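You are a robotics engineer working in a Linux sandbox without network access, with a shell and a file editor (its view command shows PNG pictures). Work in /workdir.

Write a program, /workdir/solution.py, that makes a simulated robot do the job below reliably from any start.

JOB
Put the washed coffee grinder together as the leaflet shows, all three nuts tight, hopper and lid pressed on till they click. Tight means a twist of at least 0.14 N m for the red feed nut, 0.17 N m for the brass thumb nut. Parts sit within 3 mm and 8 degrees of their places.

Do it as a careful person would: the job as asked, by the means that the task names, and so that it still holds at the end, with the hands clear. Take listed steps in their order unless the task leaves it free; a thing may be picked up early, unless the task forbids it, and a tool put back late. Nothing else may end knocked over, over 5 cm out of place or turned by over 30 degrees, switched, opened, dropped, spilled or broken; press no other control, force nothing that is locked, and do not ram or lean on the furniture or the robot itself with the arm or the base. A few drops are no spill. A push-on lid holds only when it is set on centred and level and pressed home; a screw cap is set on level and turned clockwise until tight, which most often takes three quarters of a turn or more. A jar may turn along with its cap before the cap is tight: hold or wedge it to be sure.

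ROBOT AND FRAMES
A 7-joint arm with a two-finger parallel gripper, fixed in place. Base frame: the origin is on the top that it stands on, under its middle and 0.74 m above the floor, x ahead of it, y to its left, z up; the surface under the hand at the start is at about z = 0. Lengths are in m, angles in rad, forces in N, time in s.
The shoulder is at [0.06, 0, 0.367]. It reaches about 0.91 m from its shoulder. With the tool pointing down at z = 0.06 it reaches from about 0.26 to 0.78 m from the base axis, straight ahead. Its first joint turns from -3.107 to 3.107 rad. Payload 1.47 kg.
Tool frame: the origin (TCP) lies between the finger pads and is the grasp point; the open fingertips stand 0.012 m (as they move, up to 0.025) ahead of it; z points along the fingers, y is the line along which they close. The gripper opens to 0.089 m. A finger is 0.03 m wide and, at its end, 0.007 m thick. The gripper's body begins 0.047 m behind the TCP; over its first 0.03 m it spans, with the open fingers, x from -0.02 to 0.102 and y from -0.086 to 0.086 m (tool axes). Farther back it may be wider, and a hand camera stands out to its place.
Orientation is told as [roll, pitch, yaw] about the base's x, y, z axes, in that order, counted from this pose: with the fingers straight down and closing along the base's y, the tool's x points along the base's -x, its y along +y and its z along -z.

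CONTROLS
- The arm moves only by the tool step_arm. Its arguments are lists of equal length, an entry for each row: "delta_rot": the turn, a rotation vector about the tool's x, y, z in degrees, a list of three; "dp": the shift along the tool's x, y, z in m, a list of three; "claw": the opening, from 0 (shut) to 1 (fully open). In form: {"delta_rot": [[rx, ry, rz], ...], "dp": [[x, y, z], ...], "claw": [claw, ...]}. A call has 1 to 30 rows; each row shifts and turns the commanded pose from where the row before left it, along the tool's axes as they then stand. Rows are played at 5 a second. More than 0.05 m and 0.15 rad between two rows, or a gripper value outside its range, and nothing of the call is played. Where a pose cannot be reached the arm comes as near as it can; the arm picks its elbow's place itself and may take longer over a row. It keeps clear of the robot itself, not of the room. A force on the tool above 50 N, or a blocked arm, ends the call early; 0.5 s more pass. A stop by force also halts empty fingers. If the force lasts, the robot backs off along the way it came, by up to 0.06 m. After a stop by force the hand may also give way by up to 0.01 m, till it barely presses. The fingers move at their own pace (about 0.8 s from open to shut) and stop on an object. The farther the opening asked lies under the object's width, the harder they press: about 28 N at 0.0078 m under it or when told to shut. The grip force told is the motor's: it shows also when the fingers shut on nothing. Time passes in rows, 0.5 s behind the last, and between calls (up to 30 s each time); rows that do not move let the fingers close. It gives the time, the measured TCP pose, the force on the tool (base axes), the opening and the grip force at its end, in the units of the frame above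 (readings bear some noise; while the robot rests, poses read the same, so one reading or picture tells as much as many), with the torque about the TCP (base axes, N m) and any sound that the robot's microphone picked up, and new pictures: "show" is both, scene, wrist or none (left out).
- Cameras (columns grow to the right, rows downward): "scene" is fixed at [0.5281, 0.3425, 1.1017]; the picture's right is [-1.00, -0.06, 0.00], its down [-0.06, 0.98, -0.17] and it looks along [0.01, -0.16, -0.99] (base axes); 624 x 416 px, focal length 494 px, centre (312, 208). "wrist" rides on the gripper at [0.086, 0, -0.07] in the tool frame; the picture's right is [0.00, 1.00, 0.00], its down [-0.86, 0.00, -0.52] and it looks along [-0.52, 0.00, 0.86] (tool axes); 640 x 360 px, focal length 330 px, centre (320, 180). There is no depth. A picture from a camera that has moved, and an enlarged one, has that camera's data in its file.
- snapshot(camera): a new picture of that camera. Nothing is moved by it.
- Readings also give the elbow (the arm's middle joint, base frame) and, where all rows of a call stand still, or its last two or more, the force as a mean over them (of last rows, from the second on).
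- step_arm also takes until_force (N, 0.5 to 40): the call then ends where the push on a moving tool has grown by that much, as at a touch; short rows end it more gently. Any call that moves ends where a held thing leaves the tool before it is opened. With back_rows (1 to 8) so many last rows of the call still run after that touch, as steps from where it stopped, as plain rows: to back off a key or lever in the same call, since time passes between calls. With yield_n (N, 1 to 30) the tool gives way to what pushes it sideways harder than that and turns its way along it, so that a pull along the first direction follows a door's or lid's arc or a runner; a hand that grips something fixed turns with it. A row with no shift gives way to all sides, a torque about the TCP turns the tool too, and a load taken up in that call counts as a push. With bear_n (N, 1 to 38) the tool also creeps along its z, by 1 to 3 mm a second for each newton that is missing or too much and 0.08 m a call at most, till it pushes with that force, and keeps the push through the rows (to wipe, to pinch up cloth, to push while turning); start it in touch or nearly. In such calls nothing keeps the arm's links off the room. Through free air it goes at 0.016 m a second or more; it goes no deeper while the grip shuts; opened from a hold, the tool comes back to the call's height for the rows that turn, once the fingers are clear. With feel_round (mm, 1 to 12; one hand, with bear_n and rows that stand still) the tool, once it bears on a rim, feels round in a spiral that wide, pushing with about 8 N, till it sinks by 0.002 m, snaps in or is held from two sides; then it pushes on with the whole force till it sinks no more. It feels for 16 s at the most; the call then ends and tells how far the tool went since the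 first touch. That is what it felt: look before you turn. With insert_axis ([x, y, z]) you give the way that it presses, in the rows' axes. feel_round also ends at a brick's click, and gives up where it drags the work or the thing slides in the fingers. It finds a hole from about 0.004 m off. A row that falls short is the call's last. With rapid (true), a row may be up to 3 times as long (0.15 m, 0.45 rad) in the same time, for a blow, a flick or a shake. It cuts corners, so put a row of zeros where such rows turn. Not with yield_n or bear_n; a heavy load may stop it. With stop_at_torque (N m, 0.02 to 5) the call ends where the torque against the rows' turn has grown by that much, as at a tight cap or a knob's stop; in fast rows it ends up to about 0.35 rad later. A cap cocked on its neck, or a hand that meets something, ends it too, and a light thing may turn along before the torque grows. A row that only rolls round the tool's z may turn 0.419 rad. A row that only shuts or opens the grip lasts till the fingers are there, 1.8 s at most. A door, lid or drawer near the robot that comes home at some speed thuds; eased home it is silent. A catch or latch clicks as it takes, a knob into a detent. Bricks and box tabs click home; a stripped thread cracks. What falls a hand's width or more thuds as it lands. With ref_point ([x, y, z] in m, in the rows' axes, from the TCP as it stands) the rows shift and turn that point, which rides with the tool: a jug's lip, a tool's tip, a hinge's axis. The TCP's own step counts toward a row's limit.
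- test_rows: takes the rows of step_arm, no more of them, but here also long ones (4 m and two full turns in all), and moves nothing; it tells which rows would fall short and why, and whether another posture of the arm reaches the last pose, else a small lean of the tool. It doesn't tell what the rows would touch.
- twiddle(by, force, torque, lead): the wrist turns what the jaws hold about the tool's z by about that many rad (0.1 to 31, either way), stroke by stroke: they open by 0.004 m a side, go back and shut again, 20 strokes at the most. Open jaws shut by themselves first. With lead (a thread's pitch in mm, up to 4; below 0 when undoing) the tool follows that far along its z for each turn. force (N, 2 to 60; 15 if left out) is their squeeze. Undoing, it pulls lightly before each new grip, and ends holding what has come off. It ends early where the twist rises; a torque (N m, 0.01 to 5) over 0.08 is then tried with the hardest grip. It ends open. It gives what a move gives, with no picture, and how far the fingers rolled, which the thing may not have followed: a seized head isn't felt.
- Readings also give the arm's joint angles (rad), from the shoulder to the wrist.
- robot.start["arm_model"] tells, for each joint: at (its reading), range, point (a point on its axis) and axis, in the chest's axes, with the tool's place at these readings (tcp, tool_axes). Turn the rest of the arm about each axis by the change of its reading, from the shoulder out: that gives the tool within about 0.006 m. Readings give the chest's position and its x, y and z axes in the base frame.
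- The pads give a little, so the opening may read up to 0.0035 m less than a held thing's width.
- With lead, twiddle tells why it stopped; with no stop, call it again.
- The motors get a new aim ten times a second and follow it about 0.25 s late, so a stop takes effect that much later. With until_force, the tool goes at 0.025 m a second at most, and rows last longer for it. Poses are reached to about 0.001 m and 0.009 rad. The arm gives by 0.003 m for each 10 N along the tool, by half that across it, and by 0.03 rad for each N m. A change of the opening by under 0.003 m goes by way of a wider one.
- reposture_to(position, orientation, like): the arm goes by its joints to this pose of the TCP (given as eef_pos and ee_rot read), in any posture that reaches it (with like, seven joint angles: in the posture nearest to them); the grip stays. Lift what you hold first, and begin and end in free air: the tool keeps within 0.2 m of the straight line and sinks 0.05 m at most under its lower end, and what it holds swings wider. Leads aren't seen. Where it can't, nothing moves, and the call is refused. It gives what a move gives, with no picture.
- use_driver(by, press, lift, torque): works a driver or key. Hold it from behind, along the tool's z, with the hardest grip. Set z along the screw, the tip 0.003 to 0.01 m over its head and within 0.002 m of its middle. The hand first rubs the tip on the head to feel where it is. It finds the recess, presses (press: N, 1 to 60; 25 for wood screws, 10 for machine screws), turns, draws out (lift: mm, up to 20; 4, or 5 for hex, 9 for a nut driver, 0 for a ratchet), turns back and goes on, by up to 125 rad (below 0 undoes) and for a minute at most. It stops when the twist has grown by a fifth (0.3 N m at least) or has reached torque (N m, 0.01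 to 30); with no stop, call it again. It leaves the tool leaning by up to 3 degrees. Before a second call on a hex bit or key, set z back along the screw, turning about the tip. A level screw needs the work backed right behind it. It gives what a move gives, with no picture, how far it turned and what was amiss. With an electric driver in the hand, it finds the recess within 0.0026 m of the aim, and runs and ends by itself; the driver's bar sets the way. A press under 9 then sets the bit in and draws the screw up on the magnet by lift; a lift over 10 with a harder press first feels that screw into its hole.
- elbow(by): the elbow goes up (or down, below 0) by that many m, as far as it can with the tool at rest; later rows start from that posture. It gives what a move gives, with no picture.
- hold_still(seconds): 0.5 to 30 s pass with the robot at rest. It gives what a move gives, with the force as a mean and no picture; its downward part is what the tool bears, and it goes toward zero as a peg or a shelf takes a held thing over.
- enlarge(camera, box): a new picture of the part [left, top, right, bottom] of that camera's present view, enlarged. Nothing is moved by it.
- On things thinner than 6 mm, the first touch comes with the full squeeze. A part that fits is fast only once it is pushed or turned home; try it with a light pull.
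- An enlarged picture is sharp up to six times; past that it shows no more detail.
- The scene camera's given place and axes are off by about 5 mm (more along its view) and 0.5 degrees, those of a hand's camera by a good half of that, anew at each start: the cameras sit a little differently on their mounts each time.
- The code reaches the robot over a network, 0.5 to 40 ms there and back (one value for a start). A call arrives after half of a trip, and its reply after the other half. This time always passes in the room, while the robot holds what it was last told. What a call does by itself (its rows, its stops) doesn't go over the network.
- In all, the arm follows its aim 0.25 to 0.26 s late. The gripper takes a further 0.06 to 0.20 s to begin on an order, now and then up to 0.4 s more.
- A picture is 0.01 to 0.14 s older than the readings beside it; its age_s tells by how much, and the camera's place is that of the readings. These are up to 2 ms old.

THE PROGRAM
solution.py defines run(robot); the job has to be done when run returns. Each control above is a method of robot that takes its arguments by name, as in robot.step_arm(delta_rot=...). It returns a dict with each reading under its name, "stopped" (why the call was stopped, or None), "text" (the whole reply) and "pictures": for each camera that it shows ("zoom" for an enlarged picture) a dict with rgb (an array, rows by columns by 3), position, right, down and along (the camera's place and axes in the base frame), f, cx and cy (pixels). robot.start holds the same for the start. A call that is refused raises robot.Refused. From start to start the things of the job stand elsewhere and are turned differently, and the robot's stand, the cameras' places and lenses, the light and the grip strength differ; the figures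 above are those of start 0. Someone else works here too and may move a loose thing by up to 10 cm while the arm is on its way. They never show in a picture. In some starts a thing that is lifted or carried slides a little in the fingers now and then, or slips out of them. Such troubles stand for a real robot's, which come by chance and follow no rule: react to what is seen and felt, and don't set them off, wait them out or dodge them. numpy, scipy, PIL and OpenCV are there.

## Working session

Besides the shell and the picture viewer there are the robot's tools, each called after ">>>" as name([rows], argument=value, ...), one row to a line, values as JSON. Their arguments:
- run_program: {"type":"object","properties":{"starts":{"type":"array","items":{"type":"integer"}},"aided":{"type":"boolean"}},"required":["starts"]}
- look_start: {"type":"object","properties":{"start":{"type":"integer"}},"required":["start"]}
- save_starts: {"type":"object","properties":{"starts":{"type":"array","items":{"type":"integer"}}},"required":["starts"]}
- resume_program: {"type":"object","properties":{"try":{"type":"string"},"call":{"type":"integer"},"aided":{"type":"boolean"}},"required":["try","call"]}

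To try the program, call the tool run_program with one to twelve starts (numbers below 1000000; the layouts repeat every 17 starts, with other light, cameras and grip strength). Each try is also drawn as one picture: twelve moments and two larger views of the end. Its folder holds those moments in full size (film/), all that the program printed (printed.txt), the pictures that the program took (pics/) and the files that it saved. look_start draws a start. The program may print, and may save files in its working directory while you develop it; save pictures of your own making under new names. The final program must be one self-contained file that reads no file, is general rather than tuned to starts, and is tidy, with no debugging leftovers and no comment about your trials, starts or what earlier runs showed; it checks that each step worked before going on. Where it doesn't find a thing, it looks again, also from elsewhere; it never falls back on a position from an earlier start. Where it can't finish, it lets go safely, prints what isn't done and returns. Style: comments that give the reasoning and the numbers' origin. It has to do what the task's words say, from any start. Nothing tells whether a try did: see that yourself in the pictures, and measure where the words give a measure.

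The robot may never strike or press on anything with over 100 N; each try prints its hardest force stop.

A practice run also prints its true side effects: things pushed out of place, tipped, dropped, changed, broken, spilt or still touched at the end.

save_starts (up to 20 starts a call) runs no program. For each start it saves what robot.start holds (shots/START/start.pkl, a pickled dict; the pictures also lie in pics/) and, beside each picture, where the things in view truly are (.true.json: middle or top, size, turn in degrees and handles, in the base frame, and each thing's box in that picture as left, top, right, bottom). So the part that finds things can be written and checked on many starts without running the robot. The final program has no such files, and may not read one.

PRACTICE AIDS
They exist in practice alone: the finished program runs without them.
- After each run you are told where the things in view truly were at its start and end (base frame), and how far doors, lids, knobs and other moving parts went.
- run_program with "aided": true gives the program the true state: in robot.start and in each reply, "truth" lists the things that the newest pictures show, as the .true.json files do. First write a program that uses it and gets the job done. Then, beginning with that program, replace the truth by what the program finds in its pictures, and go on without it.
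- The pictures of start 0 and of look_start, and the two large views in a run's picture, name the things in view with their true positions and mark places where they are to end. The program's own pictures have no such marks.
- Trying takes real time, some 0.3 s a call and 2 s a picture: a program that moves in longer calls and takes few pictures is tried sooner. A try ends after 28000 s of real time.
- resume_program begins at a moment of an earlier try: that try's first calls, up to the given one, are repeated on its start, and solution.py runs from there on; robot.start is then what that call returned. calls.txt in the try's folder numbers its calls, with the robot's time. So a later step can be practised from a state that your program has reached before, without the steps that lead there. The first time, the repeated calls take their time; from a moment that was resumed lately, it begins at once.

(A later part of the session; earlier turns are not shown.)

```bash
cd /workdir; cat src/d_arm.py src/e_sight.py
```

```text
# -------------------------------------------------------------------- arm

SHOULDER = np.array([0.06, 0.0, 0.367])
HAND_DOWN = np.diag([1.0, -1.0, -1.0])  # fingers down, camera towards +x
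ZERO_TURN = np.diag([-1.0, 1.0, -1.0])  # tool axes at roll = pitch = yaw = 0
FULL_WIDTH = 0.089
MAX_TWIST = 2.3  # the last joint ends at 3.1 rad, and the elbow's swing takes up to 0.7
ROW_SHIFT, ROW_TURN = 0.045, 0.14  # just under what a row allows


def hand(place, heading, lean=0.0):
    """A tool pose: the camera's side faces the heading, and with a lean
    above 0 the fingers point towards that side."""
    return pose(place, rot(UP * heading) @ HAND_DOWN @ rot([0, lean, 0]))


def stance(T):
    """A tool pose as the arm sees it: bearing, radius, height, the twist of
    the wrist, and the lean about the tool's x and y."""
    x, y, z = T[:3, 3]
    bearing = np.arctan2(y, x - SHOULDER[0])
    down = T[:3, :3].T @ -UP
    axis = np.cross(down, UP)
    lean = axis * np.arctan2(norm(axis), down[2]) / max(norm(axis), 1e-12)
    heading = yaw_of(T[:3, :3] @ rot(lean).T)
    return np.array([bearing, np.hypot(x - SHOULDER[0], y), z,
                     wrap(heading - bearing), lean[0], lean[1]])


def from_stance(s):
    bearing, radius, z, twist = s[:4]
    place = (SHOULDER[0] + radius * np.cos(bearing), radius * np.sin(bearing), z)
    return hand(place, bearing + twist) @ pose(axes=rot([s[4], s[5], 0]))


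def arc(A, B):
    """Rows from A to B round the shoulder, never winding the wrist past its stop."""
    a, b = stance(A), stance(B)
    d = b - a
    shift = norm([d[0] * max(a[1], b[1]), d[1], d[2]])
    turn = abs(d[0] + d[3]) + norm(d[4:])
    n = int(np.ceil(max(shift / ROW_SHIFT, turn / ROW_TURN, abs(d[3]) / 0.25, 1e-6)))
    return [from_stance(a + d * k / n) for k in range(1, n + 1)]


def straight(A, B, step=ROW_SHIFT):
    shift, turn = B[:3, 3] - A[:3, 3], rotvec(inv(A) @ B)
    n = int(np.ceil(max(norm(shift) / step, norm(turn) / ROW_TURN, 1e-6)))
    return [pose(A[:3, 3] + shift * k / n, A[:3, :3] @ rot(turn * k / n))
            for k in range(1, n + 1)]


def tip_reach(width):
    """How far the fingertips stand ahead of the TCP. They swing on 55 mm
    links, from 12 mm when open to 25 mm when nearly shut."""
    out = 0.0355 - (FULL_WIDTH - width) / 2
    return np.sqrt(0.055 ** 2 - out ** 2) - 0.030


class Chain:
    """The arm's joints. The third is left at zero, which keeps the elbow up."""
    FREE = [0, 1, 3, 4, 5, 6]

    def __init__(self, start):
        model = start["arm_model"]
        chest = pose(start["chest position"], np.array(start["chest axes"]).T)
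        self.at, self.range = np.array(model["at"]), np.array(model["range"])
        self.points = apply(chest, model["point"])
        self.axes = np.array([chest[:3, :3] @ a / norm(a) for a in model["axis"]])
        self.tool = chest @ pose(model["tcp"], np.array(model["tool_axes"]).T)

    def forward(self, q):
        T, points, axes = np.eye(4), [], []
        for point, axis, angle in zip(self.points, self.axes, q - self.at):
            points.append(apply(T, point))
            axes.append(T[:3, :3] @ axis)
            R = rot(axis * angle)
            T = T @ pose(point - R @ point, R)
        return T @ self.tool, np.array(points), np.array(axes)

    def solve(self, goal, guess=None):
        """Joint angles for the pose, with room to spare at the joints' ends and
        the elbow never quite straight, or None."""
        s = stance(goal)
        q = np.array([s[0], 0.3, 0, 1.8, 0, 1, -s[3]]) if guess is None else guess.copy()
        low, high = self.range[:, 0] + 0.05, self.range[:, 1] - 0.05
        low[3] = 0.55
        for _ in range(25):
            T, points, axes = self.forward(q)
            # 0.3 m of lever weighs a turn against a shift.
            error = np.r_[goal[:3, 3] - T[:3, 3], 0.3 * rotvec(goal @ inv(T))]
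            if norm(error) < 0.5 * MM:
                return q
            J = np.vstack([np.cross(axes, T[:3, 3] - points).T, 0.3 * axes.T])[:, self.FREE]
            step = np.linalg.solve(J.T @ J + 1e-4 * np.eye(6), J.T @ error)
            q[self.FREE] += step * min(1, 0.4 / np.abs(step).max())
            q = np.clip(q, low, high)
        return None


class Arm:
    """The robot's controls, in poses of the base frame."""

    def __init__(self, robot):
        self.robot, self.chain = robot, Chain(robot.start)
        self.note(robot.start)
        self.aim, self.opening = self.tool, FULL_WIDTH

    def note(self, reply):
        turn = Rotation.from_euler("xyz", reply["ee_rot"]).as_matrix()
        self.tool = pose(reply["eef_pos"], turn @ ZERO_TURN)
        self.width, self.joints = reply["width"], np.array(reply["joint angles"])
        self.force = np.array(reply["force"])
        self.reply = reply
        return reply

    def special(self, control, **arguments):
        """A control that moves the arm by itself, and leaves its aim where it ends."""
        reply = self.note(getattr(self.robot, control)(**arguments))
        self.aim = self.tool
        return reply

    def rest(self, seconds=0.5):
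        return self.note(self.robot.hold_still(seconds=seconds))

    def can_play(self, path):
        """Asks the robot, which alone knows where it would be in its own way."""
        every = 1 + len(path) // 30
        reply = self.robot.test_rows(**self.rows(path[::-every][::-1]))
        return "would fall short" not in reply

    def rows(self, path):
        steps = [inv(A) @ B for A, B in zip([self.aim] + path, path)]
        return dict(delta_rot=[np.degrees(rotvec(S)).tolist() for S in steps],
                    dp=[S[:3, 3].tolist() for S in steps],
                    claw=[self.opening / FULL_WIDTH] * len(steps))

    def play(self, path, **options):
        """Plays the poses as rows. Tells whether the tool got to the last one."""
        for k in range(0, len(path), 30):
            part = path[k:k + 30]
            reply = self.note(self.robot.step_arm(**self.rows(part), show="none", **options))
            miss = inv(part[-1]) @ self.tool
            # The aim stays as commanded, unless the call was cut short.
            if reply["stopped"] or norm(miss[:3, 3]) > 6 * MM or norm(rotvec(miss)) > 0.04:
                self.aim = self.tool
                if "left the tool" in (reply["stopped"] or ""):
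                    raise Trouble("the part has slipped out of the fingers")
                return False
            self.aim = part[-1]
        return True

    def move(self, goal, step=ROW_SHIFT, **options):
        return self.play(straight(self.aim, goal, step), **options)

    def lower(self, z, force=5.0, step=2 * MM):
        """Straight down to that height or to a touch; tells whether it touched."""
        goal = at_height(self.aim, z)
        touched = not self.move(goal, step, until_force=force)
        if touched and apart(goal, self.tool) < 3 * MM:
            self.aim = at_height(goal, self.tool[2, 3])  # a touch leaves the aim on its line
        return touched

    def settle(self, goal):
        """The joints stick by up to 1 mm, so aim past the goal by what is missing."""
        for _ in range(4):
            shift, turn = (goal - self.tool)[:3, 3], rotvec(goal @ inv(self.tool))
            if norm(shift[:2]) < 0.35 * MM and abs(shift[2]) < MM and norm(turn) < 0.006:
                break
            self.move(pose(self.aim[:3, 3] + 0.7 * shift, rot(0.7 * turn) @ self.aim[:3, :3]))

    def unwind(self, joint):
        """Rolls the hand till the last joint is back at that angle."""
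        by = joint - self.joints[6]
        rows = int(abs(by) / 0.4) + 1
        self.play([self.aim @ flat(0, 0, by * k / rows) for k in range(1, rows + 1)])

    def grip(self, opening):
        self.opening = float(np.clip(opening, 0, FULL_WIDTH))
        self.play([self.aim] * 4)


# --------------------------------------------------------------- pictures

class Picture:
    """Pixels, and the pose of the camera (x right, y down, z along) that took them."""

    def __init__(self, rgb, camera, f, centre):
        self.rgb, self.camera, self.f, self.centre = rgb, camera, f, np.array(centre)
        self.size = np.array(rgb.shape[1::-1])
        # The root evens out the grain between dark and bright parts.
        self.smooth = cv2.GaussianBlur(16 * np.sqrt(rgb.astype(np.float32) + 4), (0, 0), 0.7)

    @classmethod
    def of(cls, shot):
        u, _, vt = np.linalg.svd(np.array([shot["right"], shot["down"], shot["along"]]).T)
        return cls(shot["rgb"], pose(shot["position"], u @ vt), shot["f"],
                   (shot["cx"] - 0.5, shot["cy"] - 0.5))

    @property
    def eye(self):
        return self.camera[:3, 3]

    def pixels(self, points):
        p = apply(inv(self.camera), points)
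        return self.centre + self.f * p[..., :2] / np.maximum(p[..., 2:], 1e-3)

    def rays(self, uv):
        """Lines of sight, in the camera's axes."""
        uv = (np.asarray(uv) - self.centre) / self.f
        return np.concatenate([uv, np.ones_like(uv[..., :1])], -1)

    def on_level(self, uv, z=0.0):
        rays = self.rays(uv) @ self.camera[:3, :3].T
        return self.eye + rays * (z - self.eye[2]) / np.minimum(rays[..., 2:], -1e-3)

    def shows(self, uv, border=3):
        return ((uv > border) & (uv < self.size - 1 - border)).all(-1)

    def nearest_edges(self, uv, across, reach):
        """For each pixel, how far across the best colour step lies, and its strength."""
        t = np.arange(-reach - 1, reach + 1.01, 0.5)
        profile = 0
        for aside in (-1.5, 0, 1.5):
            xy = (uv + aside * across[:, ::-1] * [1, -1])[:, None] + t[:, None] * across[:, None]
            profile += cv2.remap(self.smooth, xy.astype(np.float32), None, cv2.INTER_LINEAR,
                                 borderMode=cv2.BORDER_REPLICATE) / 3
        step, t = np.linalg.norm(profile[:, 2:] - profile[:, :-2], axis=2), t[2:-2]
        before, here, after = step[:, :-2], step[:, 1:-1], step[:, 2:]
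        # Among clear steps the nearer one wins.
        worth = np.minimum(here, 30) * np.exp(-(t / reach) ** 2) * (here >= before) * (here > after)
        pick = np.arange(len(uv)), worth.argmax(1)
        a, b, c = before[pick], here[pick], after[pick]
        offset = t[pick[1]] + 0.25 * (a - c) / np.minimum(a - 2 * b + c, -1e-6)
        found = worth[pick] > 0
        return np.where(found, offset, 0), np.where(found, b, 0)

    def trace(self, T, edges):
        """For edges of a thing at T: the places, pixels and pixel directions
        of those in view."""
        points = apply(T, edges[0])
        uv = self.pixels(points)
        tangent = self.pixels(points + 0.1 * MM * edges[1] @ T[:3, :3].T) - uv
        length = np.linalg.norm(tangent, axis=1)
        keep = self.shows(uv)
        keep &= length > 0.1 * length[keep].max(initial=0)  # not those seen end on
        return points[keep], uv[keep], tangent[keep] / length[keep, None]


def unblocked_edges(shape, T, eye, blockers):
    points, along = shape.edges(apply(inv(T), eye))
    keep = np.ones(len(points), bool)
    for other, place in blockers:
        keep &= ~other.hides(apply(inv(place) @ T, points), apply(inv(place), eye))
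    return points[keep], along[keep]


def nudge(p):
    return pose(p[:3], rot(p[3:]))


def fit(shape, T, pictures, give, frame=None, blockers=(), reach=1.5 * MM, camera_give=None):
    """Moves the shape till its edges lie on those in the pictures.

    give is how far T may be off: three shifts and three turns, in the axes of
    frame. With camera_give the cameras are corrected too, all alike. Returns
    the pose, the share of its edges that were found, and the cameras' nudge."""
    frame = pose(T[:3, 3]) if frame is None else frame
    give = np.maximum(np.r_[give, np.zeros(6) if camera_give is None else camera_give], 1e-7)
    p, place = np.zeros(12), T
    models = [unblocked_edges(shape, T, picture.eye, blockers) for picture in pictures]
    for span in reach * np.array([1, 0.7, 0.5, 0.3, 0.3]):
        rows, seen = [], 0
        for picture, edges in zip(pictures, models):
            # Nudging the camera is the same as nudging the scene the other way.
            camera = picture.camera
            back = camera @ inv(nudge(p[6:])) @ inv(camera)
            points, uv, tangent = picture.trace(back @ place, edges)
            if len(points) < 12:
                continue
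            pixel = norm(points.mean(0) - picture.eye) / picture.f
            across = tangent[:, ::-1] * [1, -1]
            offset, strength = picture.nearest_edges(uv, across, max(span / pixel, 1.5))
            # Each edge found fixes a plane through the eye that the point must lie in.
            target = uv + offset[:, None] * across
            normal = np.cross(picture.rays(target), picture.rays(target + tangent))
            normal /= np.linalg.norm(normal, axis=1, keepdims=True)
            local = apply(inv(camera), points)
            in_frame = apply(inv(frame), points)
            normal_f = normal @ (inv(frame) @ camera)[:3, :3].T
            J = np.hstack([normal_f, np.cross(in_frame, normal_f),
                           -normal, -np.cross(local, normal)])
            # Neighbouring points err alike: a picture counts as some 30 points,
            # each good to 0.08 mm or a quarter of a pixel.
            weight = np.clip(strength / 20, 0, 1) * (strength > 4) * 30 / len(points)
            rows.append(np.c_[J, (normal * local).sum(1), weight / max(0.08 * MM, pixel / 4) ** 2,
                              np.full(len(J), max(span / 3, 0.15 * MM, pixel / 2))])
            seen += len(points)
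        if not rows:
            return T, 0.0, np.eye(4)
        rows = np.vstack(rows)
        J, (miss, weight, scale), step = rows[:, :12] * give, rows[:, 12:].T, np.zeros(12)
        for _ in range(6):
            w = weight / (1 + ((miss + J @ step) / scale) ** 2) ** 2
            step = -np.linalg.solve(J.T @ (J * w[:, None]) + np.eye(12),
                                    J.T @ (w * miss) + p / give)
        p += step * give
        place = frame @ nudge(p[:6]) @ inv(frame) @ T
    found = (weight > 0) & (np.abs(miss + J @ step) < 2 * scale)
    return place, found.sum() / seen, nudge(p[6:])
```

```bash
cd /workdir; cat src/f_room.py src/g_scan.py src/h_eyes.py
```

```text
# ------------------------------------------------------------------- room

class Block:
    """Room that something takes up: a box at T from lo to hi, or the cylinder
    within it, less its bore. A slope cuts it down to a wedge that rises along its y."""

    def __init__(self, T, lo, hi, cylinder=False, bore=0.0, slope=None):
        lo, hi = np.array(lo), np.array(hi)
        self.frame = T @ pose((lo + hi) / 2)
        self.half, self.bore, self.slope = (hi - lo) / 2, bore, slope
        self.corner = self.half[:2].min() if cylinder else 0.0

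    def distance(self, points):
        p = apply(inv(self.frame), points)
        q = np.abs(p) - self.half
        x, y = q[..., 0] + self.corner, q[..., 1] + self.corner
        side = np.hypot(np.maximum(x, 0), np.maximum(y, 0)) - self.corner
        if self.bore:
            side = np.maximum(side, self.bore - np.hypot(p[..., 0], p[..., 1]))
        distance = np.hypot(np.maximum(side, 0), np.maximum(q[..., 2], 0))
        if self.slope:
            rise = (p[..., 2] - self.slope * p[..., 1]) / np.hypot(1, self.slope)
            return np.maximum(distance, rise)
        return distance


def blocks_of(shape, T):
    if shape is LEAFLET:
        # 10 mm are added for a place that is known from afar only.
        return [Block(T, shape.lo - 0.01 * np.array([1, 2, 0]), shape.hi + 0.01 * np.array([1, 0, 1]),
                      slope=265 / 193)]
    solids = [s for s in shape.solids if not s.cut]
    blocks = [Block(T, lump.min(0), lump.max(0), True, solid.profile[:, 0].min() * MM)
              if isinstance(solid, Lathe) else Block(T, lump.min(0), lump.max(0))
              for solid, lump in zip(solids, shape.lumps)]
    if shape is BASE:
        blocks.append(Block(T, (-0.08, -0.045, 0), (0.08, 0.055, 0.07)))
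    return blocks


# The robot's own stand, as the scene camera shows it: the plate, the round
# foot under it and the arm's column on it.
STAND = [Block(np.eye(4), (-0.13, -0.127, 0.065), (0.144, 0.222, 0.102)),
         Block(np.eye(4), (-0.12, -0.12, 0), (0.12, 0.12, 0.07), cylinder=True),
         Block(np.eye(4), (0.005, -0.055, 0.1), (0.115, 0.055, 0.42), cylinder=True)]

# Any loose part may have been moved unseen, so the hand travels over the tallest.
CLUTTER = Block(np.eye(4), (-2, -2, 0), (2, 2, HOPPER.height))

# One finger as it hides things from the hand camera, 1 mm larger all round:
# its pad's face at y = 0, its tip at z = 0.
FINGER = Shape(box(-17, 17, -1, 8.5, -70, 1), box(-10, 10, 0, 14, -70, -6),
               box(-17, 17, 0, 36, -90, -32))


def fingers(tool, width):
    return [(FINGER, tool @ flat(0, 0, turn) @ pose((0, width / 2, tip_reach(width))))
            for turn in (0, HALF)]


def hand_balls(width):
    """The hand as balls (x, y, z, radius) in the tool frame."""
    # A finger, by (x, y out from its pad, z from its tip, radius) in mm.
    finger = [(x, y, z, 0) for x in range(-15, 16, 5) for y in (0, 7) for z in (0, -6, -13, -22)]
    finger += [(x, 7, z, 6) for x in (-9, 0, 9) for z in (-14, -24, -34)]
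    finger += [(x, y, z, 11) for x in (-7, 7) for y, z in ((11, -44), (19, -53), (26, -62),
                                                           (31, -73), (31, -85))]
    finger = np.array(finger) * MM + [0, width / 2, tip_reach(width), 0]
    body = [(0, y, -67, 20) for y in (-30, -10, 10, 30)]
    body += [(0, y, z, r) for y in (-16, 16) for z, r in ((-90, 30), (-115, 38))]
    body += [(0, 0, -150, 46), (0, 0, -190, 46), (0, 0, -235, 55)]
    camera = [(x, y, z, 14) for x, z in ((78, -68), (98, -80), (90, -92), (106, -96))
              for y in (-12, 12)] + [(60, 0, -110, 20)]
    return np.vstack([finger, finger * [1, -1, 1, 1], np.array(body + camera) * MM])


def clearance(poses, balls, blocks):
    """The least gap between the balls, carried through the poses, and the blocks."""
    poses = np.array(poses)
    points = balls[:, :3] @ poses[:, :3, :3].transpose(0, 2, 1) + poses[:, None, :3, 3]
    gap = 0.05  # more than this is of no interest
    for block in blocks:
        near = block.distance(poses[:, :3, 3]) < 0.2 + 0.15 * (block.half[2] > 0.1)
        if near.any():
            gap = min(gap, (block.distance(points[near]) - balls[:, 3]).min())
    return gap

# ---------------------------------------------------------------- finding

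def blur(image, sigma):
    return cv2.GaussianBlur(image.astype(np.float32), (0, 0), sigma)


def disc(radius):
    return cv2.getStructuringElement(cv2.MORPH_ELLIPSE, (2 * radius + 1,) * 2)


def table_colour(tint):
    """The table is the big blue thing: its log colour, and the pixels like it."""
    blue, bright = tint[..., 2] - tint[..., 0], tint.mean(-1)
    bluish = (blue > 0.17) & (bright > np.log(55))
    if bluish.mean() < 0.02:
        raise Trouble("no table in the picture")
    colour = np.median(tint[bluish], axis=0)
    like = (np.abs(blue - colour[2] + colour[0]) < 0.22) & (np.abs(bright - colour.mean()) < 0.55)
    return colour, like & (blue > 0.1)


class TopView(Picture):
    """A picture redrawn as if its camera looked straight down, with a
    millimetre of the table to each pixel, and what is bare table in it."""
    WAYS = 8  # edge directions told apart
    MARGIN = 40  # the farthest that a search slides, in pixels

    def __init__(self, source):
        _, like = table_colour(np.log(blur(source.rgb, 1) + 10))
        like = cv2.morphologyEx(like.astype(np.uint8), cv2.MORPH_OPEN, disc(3))
        ground = source.on_level(np.argwhere(like)[::7, ::-1])[:, :2]
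        lo = np.maximum(ground.min(0) - 0.04, [-0.4, -1.0])
        hi = np.minimum(ground.max(0) + 0.04, [1.05, 1.0])
        if (hi - lo).min() < 0.05:
            raise Trouble("no table in the picture")
        x, y = np.meshgrid(np.arange(lo[0], hi[0], MM), np.arange(hi[1], lo[1], -MM))
        uv = source.pixels(np.dstack([x, y, 0 * x])).astype(np.float32)
        rgb = cv2.remap(source.rgb, uv, None, cv2.INTER_LINEAR, borderMode=cv2.BORDER_REPLICATE)
        eye = source.eye
        super().__init__(rgb, pose(eye, HAND_DOWN), eye[2] / MM,
                         ((eye[0] - lo[0]) / MM, (hi[1] - eye[1]) / MM))
        self.source, self.valid = source, source.shows(uv, 1)
        self.find_edges()
        self.find_table()

    def find_edges(self):
        dx, dy = (cv2.Sobel(self.smooth, cv2.CV_32F, *d) / 8 for d in ((1, 0), (0, 1)))
        xx, yy, xy = (dx * dx).sum(2), (dy * dy).sum(2), (dx * dy).sum(2)
        self.slope = np.sqrt(xx + yy)
        across = np.arctan2(2 * xy, xx - yy) / 2
        ridge = self.slope >= 0.97 * blur(self.slope, 1.2)
        strength = np.clip((self.slope - 1.5) / 4, 0, 1) * ridge * self.valid
        self.edge_maps = np.stack([
            (100 * blur(strength * (np.abs(wrap(across - k * np.pi / self.WAYS, np.pi)) < 0.4),
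                        0.6)).astype(np.uint8) for k in range(self.WAYS)])
        self.edge_maps = np.pad(self.edge_maps, [(0,), (self.MARGIN,), (self.MARGIN,)])

    def find_table(self):
        tint = np.log(blur(self.rgb, 0.8) + 10)
        _, like = table_colour(np.where(self.valid[..., None], tint, 0))
        like &= self.valid & (self.slope < 4)
        # The light varies over the table, so compare with the table close by.
        small = cv2.resize(np.dstack([tint * like[..., None], like]), None, fx=0.125, fy=0.125,
                           interpolation=cv2.INTER_AREA)
        small = blur(small, 3) + 0.01 * blur(small, 15) + 1e-6 * small.mean((0, 1))
        self.tint = tint - cv2.resize(small[..., :3] / small[..., 3:], tuple(self.size))
        bright = self.tint.mean(2)
        hue = np.linalg.norm(self.tint - bright[..., None], axis=2)
        bare = like & (hue < 0.1) & (bright > -0.35) & (bright < 0.25)
        self.bare = cv2.morphologyEx(bare.astype(np.uint8), cv2.MORPH_OPEN, disc(2)) > 0
        # The table is the hull of its large bare patches.
        _, label, stats, _ = cv2.connectedComponentsWithStats(self.bare.astype(np.uint8))
        area = np.r_[0, stats[1:, cv2.CC_STAT_AREA]]
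        self.table = np.zeros(bare.shape, np.uint8)
        if area.max() > 0:
            hull = cv2.convexHull(cv2.findNonZero((area > area.max() / 8)[label].astype(np.uint8)))
            cv2.fillConvexPoly(self.table, hull, 1)
        self.table = (self.table > 0) & self.valid
        # Rings show the table through their middle; 50 mm across at the most.
        self.covered = self.table & (area < 2200)[label]

    def spots(self):
        """Middles and radii of the round patches that cover the table and
        have some bare table round them, largest first."""
        depth = cv2.distanceTransform(self.covered.astype(np.uint8), cv2.DIST_L2, 5)
        peaks = np.argwhere((depth >= cv2.dilate(depth, disc(4))) & (depth > 5) & (depth < 95))
        circle = np.c_[np.cos(np.arange(0, WHOLE, 0.1)), np.sin(np.arange(0, WHOLE, 0.1))]
        found = []
        for v, u in sorted(peaks.tolist(), key=lambda p: -depth[p[0], p[1]]):
            ring = np.clip((u, v) + (1.3 * depth[v, u] + 10) * circle, 0, self.size - 1).astype(int)
            if (self.bare[ring[:, 1], ring[:, 0]].mean() > 0.15
                    and all(np.hypot(u - a, v - b) > 0.8 * r for a, b, r in found)):
                found.append((u, v, depth[v, u]))
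        return found

    def slide(self, shape, T, reach):
        """The best shift of up to reach pixels for the shape's edges, and its worth."""
        _, uv, tangent = self.trace(T, shape.sketch(apply(inv(T), self.eye)))
        if len(uv) < 12:
            return 0.0, T
        way = np.round(np.arctan2(tangent[:, 0], -tangent[:, 1]) * self.WAYS / np.pi).astype(int)
        windows = np.lib.stride_tricks.sliding_window_view(
            self.edge_maps, (2 * reach + 1,) * 2, axis=(1, 2))
        u, v = (np.round(uv).astype(int) + self.MARGIN - reach).T
        worth = windows[way % self.WAYS, v, u].sum(0, dtype=np.uint16) / len(uv)
        row, col = np.unravel_index(worth.argmax(), worth.shape)
        lifted = 1 - shape.height / 2 / self.eye[2]  # what is nearer the eye moves faster
        return worth.max() / 100, shifted(T, np.array([col - reach, reach - row, 0]) * MM * lifted)

    def outline(self, shape, T):
        """A window of the picture and the shape's silhouette in it."""
        uv = self.pixels(apply(T, shape.points))
        lo = np.clip(uv.min(0) - 11, 0, self.size - 1).astype(int)
        hi = np.clip(uv.max(0) + 11, lo + 1, self.size).astype(int)
        mask = np.zeros((hi - lo)[::-1], np.uint8)
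        for lump in shape.lumps:
            corners = np.round(self.pixels(apply(T, lump)) - lo).astype(np.int32)
            cv2.fillConvexPoly(mask, cv2.convexHull(corners), 1)
        return np.s_[lo[1]:hi[1], lo[0]:hi[0]], mask

    def judge(self, shape, T, hue):
        """From 0 to 1: how well the silhouette is covered, how bare a band
        round it is, and how near the hue inside is to the given one."""
        window, mask = self.outline(shape, T)
        band = cv2.dilate(mask, disc(9)) > cv2.dilate(mask, disc(4))
        inside = (mask > 0) & ~self.bare[window]
        if not inside.any() or not band.any():
            return 0.0
        table = self.table[window]
        covered = (self.covered[window] | ~table)[mask > 0].mean()
        bare = (self.bare[window] + 0.6 * ~table)[band].mean()
        red, green, blue = np.median(self.tint[window][inside], axis=0)
        off = np.abs(np.array([red - blue, red - green]) - hue) / (0.3 * hue + [0.15, 0.07])
        # Glare bleaches metal, so a wrong hue counts for a third at the most.
        return covered ** 2 * min(bare / 0.7, 1) ** 0.5 * (1 - np.clip(off.max() - 1, 0, 1) / 3)

    def try_kind(self, kind, u, v):
        """How well the kind explains the spot, and in which pose."""
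        shape = kind.shape
        middle = self.on_level((u, v), min(shape.height / 2, 0.035))
        yaws = np.arange(0, kind.period + 1e-6, np.clip(3 * MM / shape.radius, 0.05, 0.2))
        reach = int(4 + 0.55 * min(kind.core / MM, 45))
        worth, T = max((self.slide(shape, flat(*middle[:2], yaw), reach) for yaw in yaws),
                       key=lambda tried: tried[0])
        if worth < 0.25:
            return 0.0, T
        give = [3 * MM, 3 * MM, 0, 0, 0, 0.1 * (kind.period > 0)]
        T, share, _ = fit(shape, T, [self.source], give, reach=2 * MM)
        # A thing cut off by the picture's border is no sure find.
        whole = self.source.shows(self.source.pixels(apply(T, shape.points))).mean()
        return share * min(worth / 0.45, 1) * whole * self.judge(shape, T, kind.hue), T

    def claim(self, taken, shape, T):
        """Marks the silhouette as taken, unless it largely is already."""
        window, mask = self.outline(shape, T)
        if not mask.any() or taken[window][mask > 0].mean() > 0.35:
            return False
        taken[window] |= mask > 0
        return True

    def find(self, kinds, known=(), within=None):
        """The things of these kinds, as (score, kind, pose), best first. What
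        the known (shape, pose) pairs explain is passed over, and with within =
        (pose, distance) so is all that lies farther from there."""
        taken, found = np.zeros(self.bare.shape, bool), []
        for shape, T in known:
            window, mask = self.outline(shape, T)
            taken[window] |= mask > 0
        sure = taken.copy()
        for u, v, radius in self.spots():
            if sure[v, u] or within and apart(pose(self.on_level((u, v))), within[0]) > within[1]:
                continue
            for kind in kinds:
                if 0.5 * kind.core < radius * MM < 1.4 * kind.core + 7 * MM:
                    score, T = self.try_kind(kind, u, v)
                    if score > 0.42:
                        found.append((score, kind, T))
                    if score > 0.72:
                        self.claim(sure, kind.shape, T)
        found.sort(key=lambda one: -one[0])
        return [one for one in found if self.claim(taken, one[1].shape, one[2])]

    def find_leaflet(self):
        """The leaflet's pose, or None. Any long straight side of a large patch
        may be its lower edge."""
        contours, _ = cv2.findContours(self.covered.astype(np.uint8), cv2.RETR_LIST,
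                                       cv2.CHAIN_APPROX_SIMPLE)
        tried = []
        for contour in contours:
            if cv2.contourArea(contour) < 15000:
                continue
            corners = self.on_level(cv2.approxPolyDP(contour, 5, True)[:, 0].astype(float))
            for a, b in zip(corners, np.roll(corners, 1, 0)):
                if norm(b - a) < 0.08:
                    continue
                yaws = np.arctan2(*(b - a)[1::-1]) + np.arange(-0.04, 0.041, 0.01)
                for (end, turn, side), yaw in itertools.product(
                        [(a, 0, 1), (b, 0, -1), (a, HALF, -1), (b, HALF, 1)], yaws):
                    T = flat(*end[:2], yaw + turn) @ flat(side * 0.21, 0.0965)
                    tried.append(self.slide(LEAFLET, T, 15))
        best = 0.4, None
        for _, T in sorted(tried, key=lambda one: -one[0])[:12]:
            T, share, _ = fit(LEAFLET, T, [self], [0.01, 0.01, 0, 0, 0, 0.03], reach=8 * MM)
            window, mask = self.outline(LEAFLET, T)
            face = (mask > 0) & self.table[window]
            pale = (self.tint[window].mean(2) > -0.3) & ~self.bare[window]
            if face.sum() > 12000:
                best = max(best, (share * pale[face].mean(), T), key=lambda one: one[0])
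        return best[1]


# ---------------------------------------------------------------- cameras

class Eyes:
    """Takes pictures. The hand camera's place is taken from the tool's pose and
    a mount that gets corrected, since the one told is some mm off."""

    def __init__(self, robot, arm):
        self.robot, self.arm = robot, arm
        self.wide = Picture.of(robot.start["pictures"]["wrist"])
        self.told = self.mount = inv(arm.tool) @ self.wide.camera
        self.scene_error = np.zeros(3)

    def hand_view(self, points=None):
        """A picture from the hand, enlarged to the points if any are given."""
        self.arm.rest()
        if points is None:
            shot = self.robot.snapshot(camera="wrist")["pictures"]["wrist"]
        else:
            self.wide.camera, size = self.arm.tool @ self.mount, self.wide.size
            uv = self.wide.pixels(points)
            half = size * np.clip(((np.ptp(uv, axis=0) + 30) / size).max(), 0.2, 0.98) / 2
            middle = np.clip((uv.min(0) + uv.max(0)) / 2, half, size - half)
            frame = np.r_[middle - half, middle + half].tolist()
            shot = self.robot.enlarge(camera="wrist", box=frame)["pictures"]["zoom"]
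        picture = Picture.of(shot)
        # The camera's axes are told more finely than the tool's angles.
        picture.tool = pose(self.arm.tool[:3, 3], (picture.camera @ inv(self.told))[:3, :3])
        picture.camera = picture.tool @ self.mount
        picture.fingers = fingers(picture.tool, self.arm.width)
        return picture

    def scene_view(self):
        """The scene picture, pieced together from enlarged ninths of it."""
        whole = Picture.of(self.robot.snapshot(camera="scene")["pictures"]["scene"])
        width, height = whole.size
        rgb = cv2.resize(whole.rgb, (3 * width, 3 * height), interpolation=cv2.INTER_CUBIC)
        _, table = table_colour(np.log(blur(rgb, 2) + 10))
        for i, j in itertools.product(range(3), repeat=2):
            window = np.s_[j * height:(j + 1) * height, i * width:(i + 1) * width]
            if table[window].mean() > 0.04:
                frame = (np.array([i, j, i + 1, j + 1]) / 3 * [width, height, width, height])
                shot = self.robot.enlarge(camera="scene", box=frame.tolist())["pictures"]["zoom"]
                tile = cv2.resize(shot["rgb"], (width, height))
                # Each ninth has an exposure of its own.
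                gain = np.median(((rgb[window] + 1.0) / (tile + 1.0))[table[window]], axis=0)
                rgb[window] = np.clip(tile * gain, 0, 255)
        return Picture(rgb, shifted(whole.camera, -self.scene_error), 3 * whole.f,
                       3 * whole.centre + 1)
```

```bash
cd /workdir; cat src/i_job.py src/k_fit.py dev/dbg.py dev/x_first.py dev/common.py dev/t_plan.py
```

```text
# -------------------------------------------------------------------- job

HIGH = 0.37  # a TCP height that clears the leaflet with any part in hand
SPARE, LOOSE = 12 * MM, 6 * MM  # how much wider than a part the fingers take it, and leave it


class Thing:
    def __init__(self, kind, T, grip=None):
        self.kind, self.pose, self.grip = kind, T, grip

    def balls(self):
        points = apply(self.pose, self.kind.shape.points[::3])
        return np.c_[points, np.zeros(len(points))]


class Workplace:
    """Knows what stands where, and moves the hand among it."""

    def __init__(self, robot):
        self.robot, self.arm = robot, Arm(robot)
        self.eyes = Eyes(robot, self.arm)
        self.leaflet = self.base = None
        self.loose, self.fitted = [], []  # the poses of fitted parts are on the base
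        self.held = None  # its pose is in the tool frame
        self.ground = np.zeros((0, 3))  # points well inside the table

    # ---- moving

    def grinder(self):
        if self.base is None:
            return []
        return [(BASE, self.base)] + [(t.kind.shape, self.base @ t.pose) for t in self.fitted]

    def standing(self, but=None):
        things = [(t.kind.shape, t.pose) for t in self.loose if t is not but]
        return things + self.grinder() + [(LEAFLET, self.leaflet)] * (self.leaflet is not None)

    def blocks(self, but=None):
        return STAND + [b for shape, T in self.standing(but) for b in blocks_of(shape, T)]

    def reaches(self, path):
        """Whether the arm can follow the poses, with its forearm and wrist clear
        of everything. They are some 50 mm in radius, and the elbow may swing."""
        q, forearms = None, []
        for T in path:
            q = self.arm.chain.solve(T, q)
            if q is None or abs(stance(T)[3]) > MAX_TWIST + 0.3:
                return False
            joints = self.arm.chain.forward(q)[1]
            forearms.append(np.linspace(joints[3], joints[5], 6))
        forearms = np.vstack(forearms)
        return forearms[:, 2].min() > 0.08 and all(
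            block.distance(forearms).min() > 0.08 for block in self.blocks()[len(STAND):])

    def route(self, goal):
        """Up, round and down, no higher than it takes to pass 20 mm clear."""
        start, blocks = self.arm.aim, self.blocks()
        balls = hand_balls(max(self.arm.width, self.arm.opening * (self.held is None)))
        if self.held:
            balls = np.vstack([balls, self.held.balls()])
        # Closer than that only where the way begins or ends as close.
        least = min(clearance([start, goal], balls, STAND) - 2 * MM, 0.01)
        lowest = HIGH if self.leaflet is None else min(start[2, 3], goal[2, 3])
        for z in np.r_[np.arange(lowest, HIGH, 0.025), HIGH]:
            up, over = (at_height(T, max(z, T[2, 3])) for T in (start, goal))
            across = arc(up, over)
            if (clearance([up] + across, balls, blocks[len(STAND):] + [CLUTTER]) > 0.02
                    and clearance(across, balls, STAND) > least):
                # Rows that stand still keep the lagging arm from cutting corners.
                path = straight(start, up) + [up] + across + [over] + straight(over, goal)
                if self.reaches(path):
                    return path
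        return None

    def go(self, goal):
        if norm((goal - self.arm.aim)[:3, 3]) < 0.012 and norm(rotvec(inv(goal) @ self.arm.aim)) < 0.1:
            path = straight(self.arm.aim, goal)
        else:
            path = self.route(goal)
        if path is None:
            raise Trouble("no clear way for the hand")
        if not self.arm.play(path):
            raise Trouble("the hand did not get there: %s" % self.arm.reply["stopped"])

    def unfold(self):
        """Brings the arm into its elbow-up posture, high over the table."""
        self.arm.move(at_height(self.arm.aim, max(HIGH, self.arm.aim[2, 3])))
        goal = from_stance([stance(self.arm.aim)[0], 0.31, HIGH, 0, 0, 0])
        angles = Rotation.from_matrix(goal[:3, :3] @ ZERO_TURN).as_euler("xyz")
        self.arm.special("reposture_to", position=goal[:3, 3].tolist(),
                         orientation=angles.tolist(), like=self.arm.chain.solve(goal).tolist())

    def view_pose(self, target, distance, twist=0.0, lean=0.0):
        """A tool pose from which the hand camera looks at the target, or None."""
        T = hand(target, stance(pose(target, HAND_DOWN))[0] + twist, lean)
        camera = T @ self.eyes.mount
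        T = shifted(T, target - camera[:3, 3] - distance * camera[:3, 2])
        if self.reaches([T]) and clearance([T], hand_balls(FULL_WIDTH), self.blocks()) > 0.022:
            return T
        return None

    # ---- looking

    def missing(self):
        have = [t.kind for t in self.loose + self.fitted + [self.held] if t]
        return [k for k in STEPS if have.count(k) < len(k.seats)]

    def take_in(self, picture, within=None):
        """Notes what the picture shows of the things on the table."""
        view = TopView(picture)
        if self.leaflet is None:
            self.leaflet = view.find_leaflet()
        done = [t.kind for t in self.fitted + [self.held] if t]
        kinds = [k for k in STEPS if done.count(k) < len(k.seats)]
        known = self.grinder() + [(LEAFLET, self.leaflet)] * (self.leaflet is not None)
        seen = []
        for score, kind, T in view.find(kinds + [GRINDER] * (self.base is None), known, within):
            if kind is GRINDER:
                self.base = T if self.base is None else self.base
                continue
            alike = [t for t in self.loose if t.kind is kind]
            others = sorted((t for t in alike if t not in seen), key=lambda t: apart(t.pose, T))
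            if others and apart(others[0].pose, T) < 0.02:
                thing = others[0]
            elif len(alike) + done.count(kind) < len(kind.seats):
                thing = Thing(kind, T)
                self.loose.append(thing)
            elif others and score > 0.7 and apart(others[0].pose, T) < 0.13:
                thing = others[0]  # someone has moved it
            else:
                continue
            thing.pose = T
            seen.append(thing)
        return view, seen

    def survey(self):
        view, _ = self.take_in(self.eyes.scene_view())
        inner = cv2.erode(view.table.astype(np.uint8), np.ones((141, 141), np.uint8), borderValue=0)
        self.ground = view.on_level(np.argwhere(inner[::20, ::20])[:, ::-1] * 20.0)
        self.search(lambda: self.base is not None and self.leaflet is not None)

    def search(self, done, around=None):
        """Looks from above at one part of the table after another, till done()."""
        left = [p for p in self.ground if 0.25 < norm(p[:2] - SHOULDER[:2]) < 0.75]
        around = self.arm.tool[:3, 3] if around is None else around
        while left and not done():
            point = min(left, key=lambda p: norm((p - around)[:2]))
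            left = [p for p in left if norm(p - point) > 0.2]
            goal = self.view_pose(point, 0.47, lean=0.3)
            if goal is not None:
                self.go(goal)
                self.take_in(self.eyes.hand_view())
                if not done():
                    self.take_in(self.eyes.scene_view())
        return done()

    def calibrate(self):
        """Looks at the base from several sides. Only the camera's true mount
        makes these views agree, so they fix both that and the base."""
        rough = self.base
        for distance in (0.36, 0.45):
            goal = self.view_pose(rough[:3, 3] + 0.05 * UP, distance, lean=0.3)
            if goal is not None:
                self.go(goal)
                picture = self.eyes.hand_view()
                found = TopView(picture).find([GRINDER], within=(rough, 0.2))
                if found:
                    break
        else:
            raise Trouble("the base is not where the scene camera showed it")
        self.base, pictures = found[0][2], [picture]
        for twist, lean in ((0, 0.35), (1.3, 0), (2.3, 0.3), (-1.3, 0.3), (-2.3, 0), (0, -0.1)):
            goals = (self.view_pose(apply(self.base, (0, 0, 0.09)), d, twist, lean)
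                     for d in (0.2, 0.24, 0.28))
            goal = next((T for T in goals if T is not None), None)
            if goal is not None:
                self.go(goal)
                pictures.append(self.eyes.hand_view(apply(self.base, np.vstack(BASE.lumps[1:]))))
                share = self.fit_mount(pictures, 4 * MM)
        share = self.fit_mount(pictures[1:], 1.5 * MM)
        if share < 0.45 or len(pictures) < 4:
            raise Trouble("the views of the base do not agree")
        # All else that the scene camera showed is off by as much as the base was.
        error = (rough - self.base)[:3, 3] * [1, 1, 0]
        self.eyes.scene_error += error
        self.ground -= error
        self.leaflet = shifted(self.leaflet, -error)
        for thing in self.loose:
            thing.pose = shifted(thing.pose, -error)

    def fit_mount(self, pictures, reach):
        # The mount is told to about 3 mm across the view, 7 along it and 6 mrad.
        self.base, share, change = fit(
            BASE, self.base, pictures, [3 * MM, 3 * MM, 0.3 * MM, 0, 0, 0.03], reach=reach,
            camera_give=[3 * MM, 3 * MM, 7 * MM, 0.006, 0.006, 0.006])
        self.eyes.mount = self.eyes.mount @ change
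        for picture in pictures:
            picture.camera = picture.tool @ self.eyes.mount
        return share



# ---------------------------------------------------------------- fitting

PITCH = 1.25  # mm; the threads are M8


class Assembly(Handling):
    """Fits the parts one by one."""

    def goal_for(self, place, over=0.0):
        """The tool pose that has the held part that high over its place."""
        return shifted(self.base @ place @ inv(self.held.pose), UP * over)

    def bring(self, seat):
        """Brings the held part just over its stud, shaft or socket. Returns its place."""
        kind, arm = self.held.kind, self.arm
        place = self.best_placing(self.held, seat)
        if place is None:
            raise Trouble("the %s cannot go on from this grip" % kind.name)
        self.go(self.goal_for(place, kind.entry + 0.025))
        self.look_in_hand()
        arm.move(self.goal_for(place, kind.entry + 2 * MM), step=0.01)
        arm.settle(self.goal_for(place, kind.entry + 2 * MM))
        return place

    def slide_on(self, place):
        """Lowers the held part as far as it goes. Returns how high over its place it is."""
        arm, goal, stuck = self.arm, self.goal_for(place), 0
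        while stuck < 2:
            before = arm.tool[2, 3]
            arm.lower(goal[2, 3] - 4 * MM, force=6 + 3 * stuck)
            if arm.tool[2, 3] - goal[2, 3] < 1.2 * MM:
                break
            # Rubbing feels like a touch too, so straighten up and go on.
            stuck = stuck + 1 if before - arm.tool[2, 3] < MM else 0
            arm.settle(at_height(goal, arm.tool[2, 3]))
        return arm.tool[2, 3] - goal[2, 3]

# ---- dev only
import pickle,time,os,sys,builtins
_LOG=open('log.txt','w')
def print(*a,**k): builtins.print(*a,file=_LOG,flush=True)
np.set_printoptions(precision=2,suppress=True,linewidth=200)
_fit=fit; _N=[0]; LOG=[]
def P6(T): return '%s r%s'%(T[:3,3]*1e3,np.degrees(rotvec(T)))
def overlay(pic,shape,T,bl,name):
    im=cv2.resize(pic.rgb,None,fx=1.5,fy=1.5,interpolation=cv2.INTER_CUBIC); im=(255*(im/255.)**0.75).astype('u1')
    _,uv,_=pic.trace(T,unblocked_edges(shape,T,pic.eye,bl))
    for u in (uv+.5)*1.5-.5: cv2.circle(im,(int(u[0]*16),int(u[1]*16)),12,(0,255,0),-1,cv2.LINE_AA,4)
    cv2.imwrite(name,im[...,::-1],[1,88])
def fit(shape,T,pictures,give,frame=None,blockers=(),*a,**k):
    r=_fit(shape,T,pictures,give,frame,blockers,*a,**k)
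    who=sys._getframe(1).f_code.co_name
    if who not in('try_kind','find_leaflet','<genexpr>'):
        _N[0]+=1; d=inv(frame if frame is not None else pose(T[:3,3])); D=d@r[0]@inv(T)@inv(d)
        print('   fit%d %s share %.2f delta %s'%(_N[0],who,r[1],P6(D)))
        overlay(pictures[-1],shape,r[0],blockers,'fit%03d.jpg'%_N[0])
    return r
def st(a,tag=''):
    print('  ',tag,'t%.0f'%a.reply['time_s'],'p',a.tool[:3,3]*1e3,'err',(a.tool-a.aim)[:3,3]*1e3,'w %.1f'%(a.width*1e3),'F',a.force,'elbow z %.2f off %.2f'%(a.reply['elbow'][2],np.cross(np.r_[(a.tool[:3,3]-SHOULDER)[:2],0],np.array(a.reply['elbow'])-SHOULDER)[2]/stance(a.tool)[1]),'tw %.1f q7 %.1f'%(stance(a.tool)[3],a.joints[6]))

_note=Arm.note
KNOWN={'time_s','eef_pos','ee_rot','force','wrist_torque','width','gripper_force','joint angles','elbow','chest position','chest axes','stopped','text','pictures','truth','arm_model'}
NCALL=[0]
def note(self,r):
    x={k:v for k,v in r.items() if k not in KNOWN and 'mean' not in k and 'joints allow' not in k and 'stopped in' not in k}
    if r.get('stopped') or x: print('     > t%.0f'%r['time_s'],'z %.1f'%(r['eef_pos'][2]*1e3),'w %.1f'%(r['width']*1e3),(r.get('stopped') or '').replace('the force on the tool changed by as much as was asked; the commanded pose now lies on the row\'s line, as far along as the tool got','touch'),x or '')
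    return _note(self,r)
Arm.note=note
def run(robot):
    j=Assembly(robot); a=j.arm
    j.unfold(); j.survey(); print('base',P6(j.base),'missing',[k.name for k in j.missing()]); j.calibrate(); print('base',P6(j.base),'mount',P6(inv(j.eyes.told)@j.eyes.mount),j.eyes.scene_error*1e3)
    part=lambda tag='':print('   part',tag,P6(inv(j.base)@a.tool@j.held.pose),'F',a.force)
    for kind in STEPS:
        for seat in kind.seats:
          for attempt in range(4):
           try:
            print(kind.name)
            if not [t for t in j.loose if t.kind is kind]: j.search(lambda:[t for t in j.loose if t.kind is kind])
            t=[t for t in j.loose if t.kind is kind][0]
            if kind.shape is HOPPER:
                pics=[]
                for tw,le in ((0,0),(0,.5),(1.3,-.2),(-1.3,.2),(2.2,-.4),(-2.2,-.3)):
                    g=j.view_pose(apply(t.pose,(0,0,.03)),.21,tw,le)
                    if g is not None and j.route(g): j.go(g); p=j.eyes.hand_view(apply(t.pose,HOPPER.points)); pics.append((p.rgb,p.camera,p.f,p.centre))
                pickle.dump((t.pose,pics),open('hopper.pkl','wb'))
            while not j.pick(t,seat): st(a,'relay'); t=j.set_down(seat)
            st(a,'picked'); print('   in hand',P6(j.held.pose))
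            place=j.bring(seat); z=j.goal_for(place)[2,3]
            gap=j.slide_on(place); part('gap %.1f'%(gap*1e3))
            if kind.shape in(HOPPER,LID):
                for f in (10,15,20,28,35):
                    a.lower(a.tool[2,3]-0.012,f,MM); part('press %d'%f)
            else: a.lower(z-0.012,8); part()
            q7=a.joints[6]
            if kind.shape in (RED_NUT,BRASS_NUT):
                if abs(stance(a.tool)[5])>.05:
                    T=a.tool@j.held.pose; a.grip(j.held.grip.width+SPARE); g,h=grasp_on(Thing(kind,flat(*(j.base@place)[:2,3],yaw_of(a.tool),T[2,3])),j.held.grip,0,0); a.move(g); a.settle(g); j.held=h
                for k in range(6):
                    r=a.special('twiddle',by=25,force=15,torque=0.22,lead=1.25); part(str(r['wrist_torque']))
                    if r['stopped'] or abs(r['fingers rolled'])<12 or len(r['text'].split('\n'))>14: print(r['text']); break
                a.opening=a.width
            th=j.release(); th.pose=place; j.fitted.append(th); a.move(shifted(a.aim,UP*(kind.shape.height+0.03 if kind.shape is not SLEEVE else .08)),step=0.02)
            if abs(q7-a.joints[6])>.3: a.unwind(q7)
            j.eyes.hand_view(apply(j.base@place,kind.shape.points)); break
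           except Trouble as e:
            print('TROUBLE',e)
            if j.held and j.holds(): raise
            if j.held:
                p=a.tool[:3,3]*[1,1,0]; j.held=None; a.grip(FULL_WIDTH); a.move(shifted(a.aim,.03*UP))
                g=j.view_pose(p,.3,0,.3) 
                if g is not None: j.go(g); j.take_in(j.eyes.hand_view())
                print('  dropped at',p,'truth',[t for t in robot.snapshot(camera='scene').get('truth',[]) if t['name']==kind.name])
    j.go(from_stance([stance(a.aim)[0],0.3,HIGH,0,0,0])); robot.snapshot(camera='scene')
import sys,pickle,json,glob,time,os
for f in ('a_head','b_shapes','c_parts','d_arm','e_sight','g_scan'): exec(open(f'/workdir/src/{f}.py').read())
from PIL import Image
np.set_printoptions(precision=3,suppress=True,linewidth=200)
def mosaic(s):
    L=pickle.load(open(f'/workdir/runs/008_start{s}/log.pkl','rb'))
    whole=pickle.load(open(f'/workdir/shots/{s}/start.pkl','rb'))['pictures']['scene']
    m=[p['rgb'].astype('f4') for p in L['mosaic']]
    for k in range(9):
        j,i=divmod(k,3); ref=cv2.resize(whole['rgb'],(1872,1248))[416*j:416*j+416,624*i:624*i+624]
        m[k]=m[k]*np.median((ref+1.)/(m[k]+1))
    rgb=np.clip(np.vstack([np.hstack(m[i:i+3]) for i in (0,3,6)]),0,255).astype('u1')
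    P=Picture.of(whole); return Picture(rgb,P.camera,P.f*3,(P.centre+.5)*3-.5),[Picture.of(w[2]) for w in L['wrist']]
def truth(s):
    T=json.load(open(f'/workdir/shots/{s}/pics/000_scene.true.json'))['things']
    ex={1:[('grounds chute',.209,.013,16),('brass thumb nut',.3,.02,147),('leaflet',.392,-.691,134)],7:[('spacer sleeve',.235,.06,4)],10:[('leaflet',.352,-.614,138)],11:[('leaflet',.455,-.656,136)],13:[('leaflet',.469,-.637,141)]}
    return [(t['name'],t['centre'][0],t['centre'][1],t['yaw']) for t in T]+ex.get(s,[])
def tile(ims,cols,out='/tmp/a.png',size=None):
    H=max(i.shape[0] for i in ims);W=max(i.shape[1] for i in ims)
    ims=[np.pad(i,((0,H-i.shape[0]),(0,W-i.shape[1]),(0,0))) for i in ims]
    while len(ims)%cols: ims.append(ims[0]*0)
    im=np.vstack([np.hstack(ims[i:i+cols]) for i in range(0,len(ims),cols)])
    if size: k=size/im.shape[1]; im=cv2.resize(im,None,fx=k,fy=k,interpolation=cv2.INTER_AREA)
    Image.fromarray(im).save(out)
def draw(pic,things,scale=1,gamma=0.75):
    im=cv2.resize(pic.rgb,None,fx=scale,fy=scale,interpolation=cv2.INTER_CUBIC); im=(255*(im/255.)**gamma).astype('u1')
    for shape,T,*bl in things:
        _,uv,_=pic.trace(T,unblocked_edges(shape,T,pic.eye,bl[0] if bl else []))
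        for u in (uv+.5)*scale-.5: cv2.circle(im,(int(u[0]*16),int(u[1]*16)),12,(0,255,0),-1,cv2.LINE_AA,4)
    return im
STARTS=(1,2,3,4,7,8,10,11,12,13,14,16)
import sys; exec(open('/workdir/dev/common.py').read())
for f in ('f_room','h_eyes','i_job','j_build'): exec(open(f'/workdir/src/{f}.py').read())
class R: pass
def world(s):
    r=R(); r.start=pickle.load(open(f'/workdir/shots/{s}/start.pkl','rb')); j=Handling(r)
    tr=truth(s)
    for t in json.load(open(f'/workdir/shots/{s}/pics/000_wrist.true.json'))['things']:
        if not any(n==t['name'] and np.hypot(x-t['centre'][0],y-t['centre'][1])<.03 for n,x,y,_ in tr): tr.append((t['name'],t['centre'][0],t['centre'][1],t['yaw']))
    for n,x,y,yaw in tr:
        T=flat(x,y,np.radians(yaw))
        if n=='leaflet': j.leaflet=T
        elif n=='grinder base': j.base=T@flat(0,.0015)
        else: j.loose.append(Thing([k for k in STEPS if k.name==n][0],T))
    return j
if __name__=='__main__':
  for s in map(int,sys.argv[1:]):
    j=world(s); out=[]; t0=time.time(); n=len(j.loose)
    for kind in STEPS:
        for seat in kind.seats:
            ts=[t for t in j.loose if t.kind is kind]
            if ts:
                t=ts[0]; rr=stance(t.pose@pose(axes=HAND_DOWN))[1]
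                r=next(j.grasps(t,seat),None)
                if r is None: out.append('FAIL '+kind.name+'(r%.2f)'%rr)
                elif r[2]>=0 or stance(r[0])[5]**2>1e-4: out.append('%s%s(r%.2f lean %.1f tw %.1f)'%('RELAY '*(r[2]>=0),kind.name.split()[-1],rr,stance(r[0])[5],stance(r[0])[3]))
                j.loose.remove(t)
            j.fitted.append(Thing(kind,seat))
    print(s,'%.0fs'%(time.time()-t0),', '.join(out),flush=True)
```

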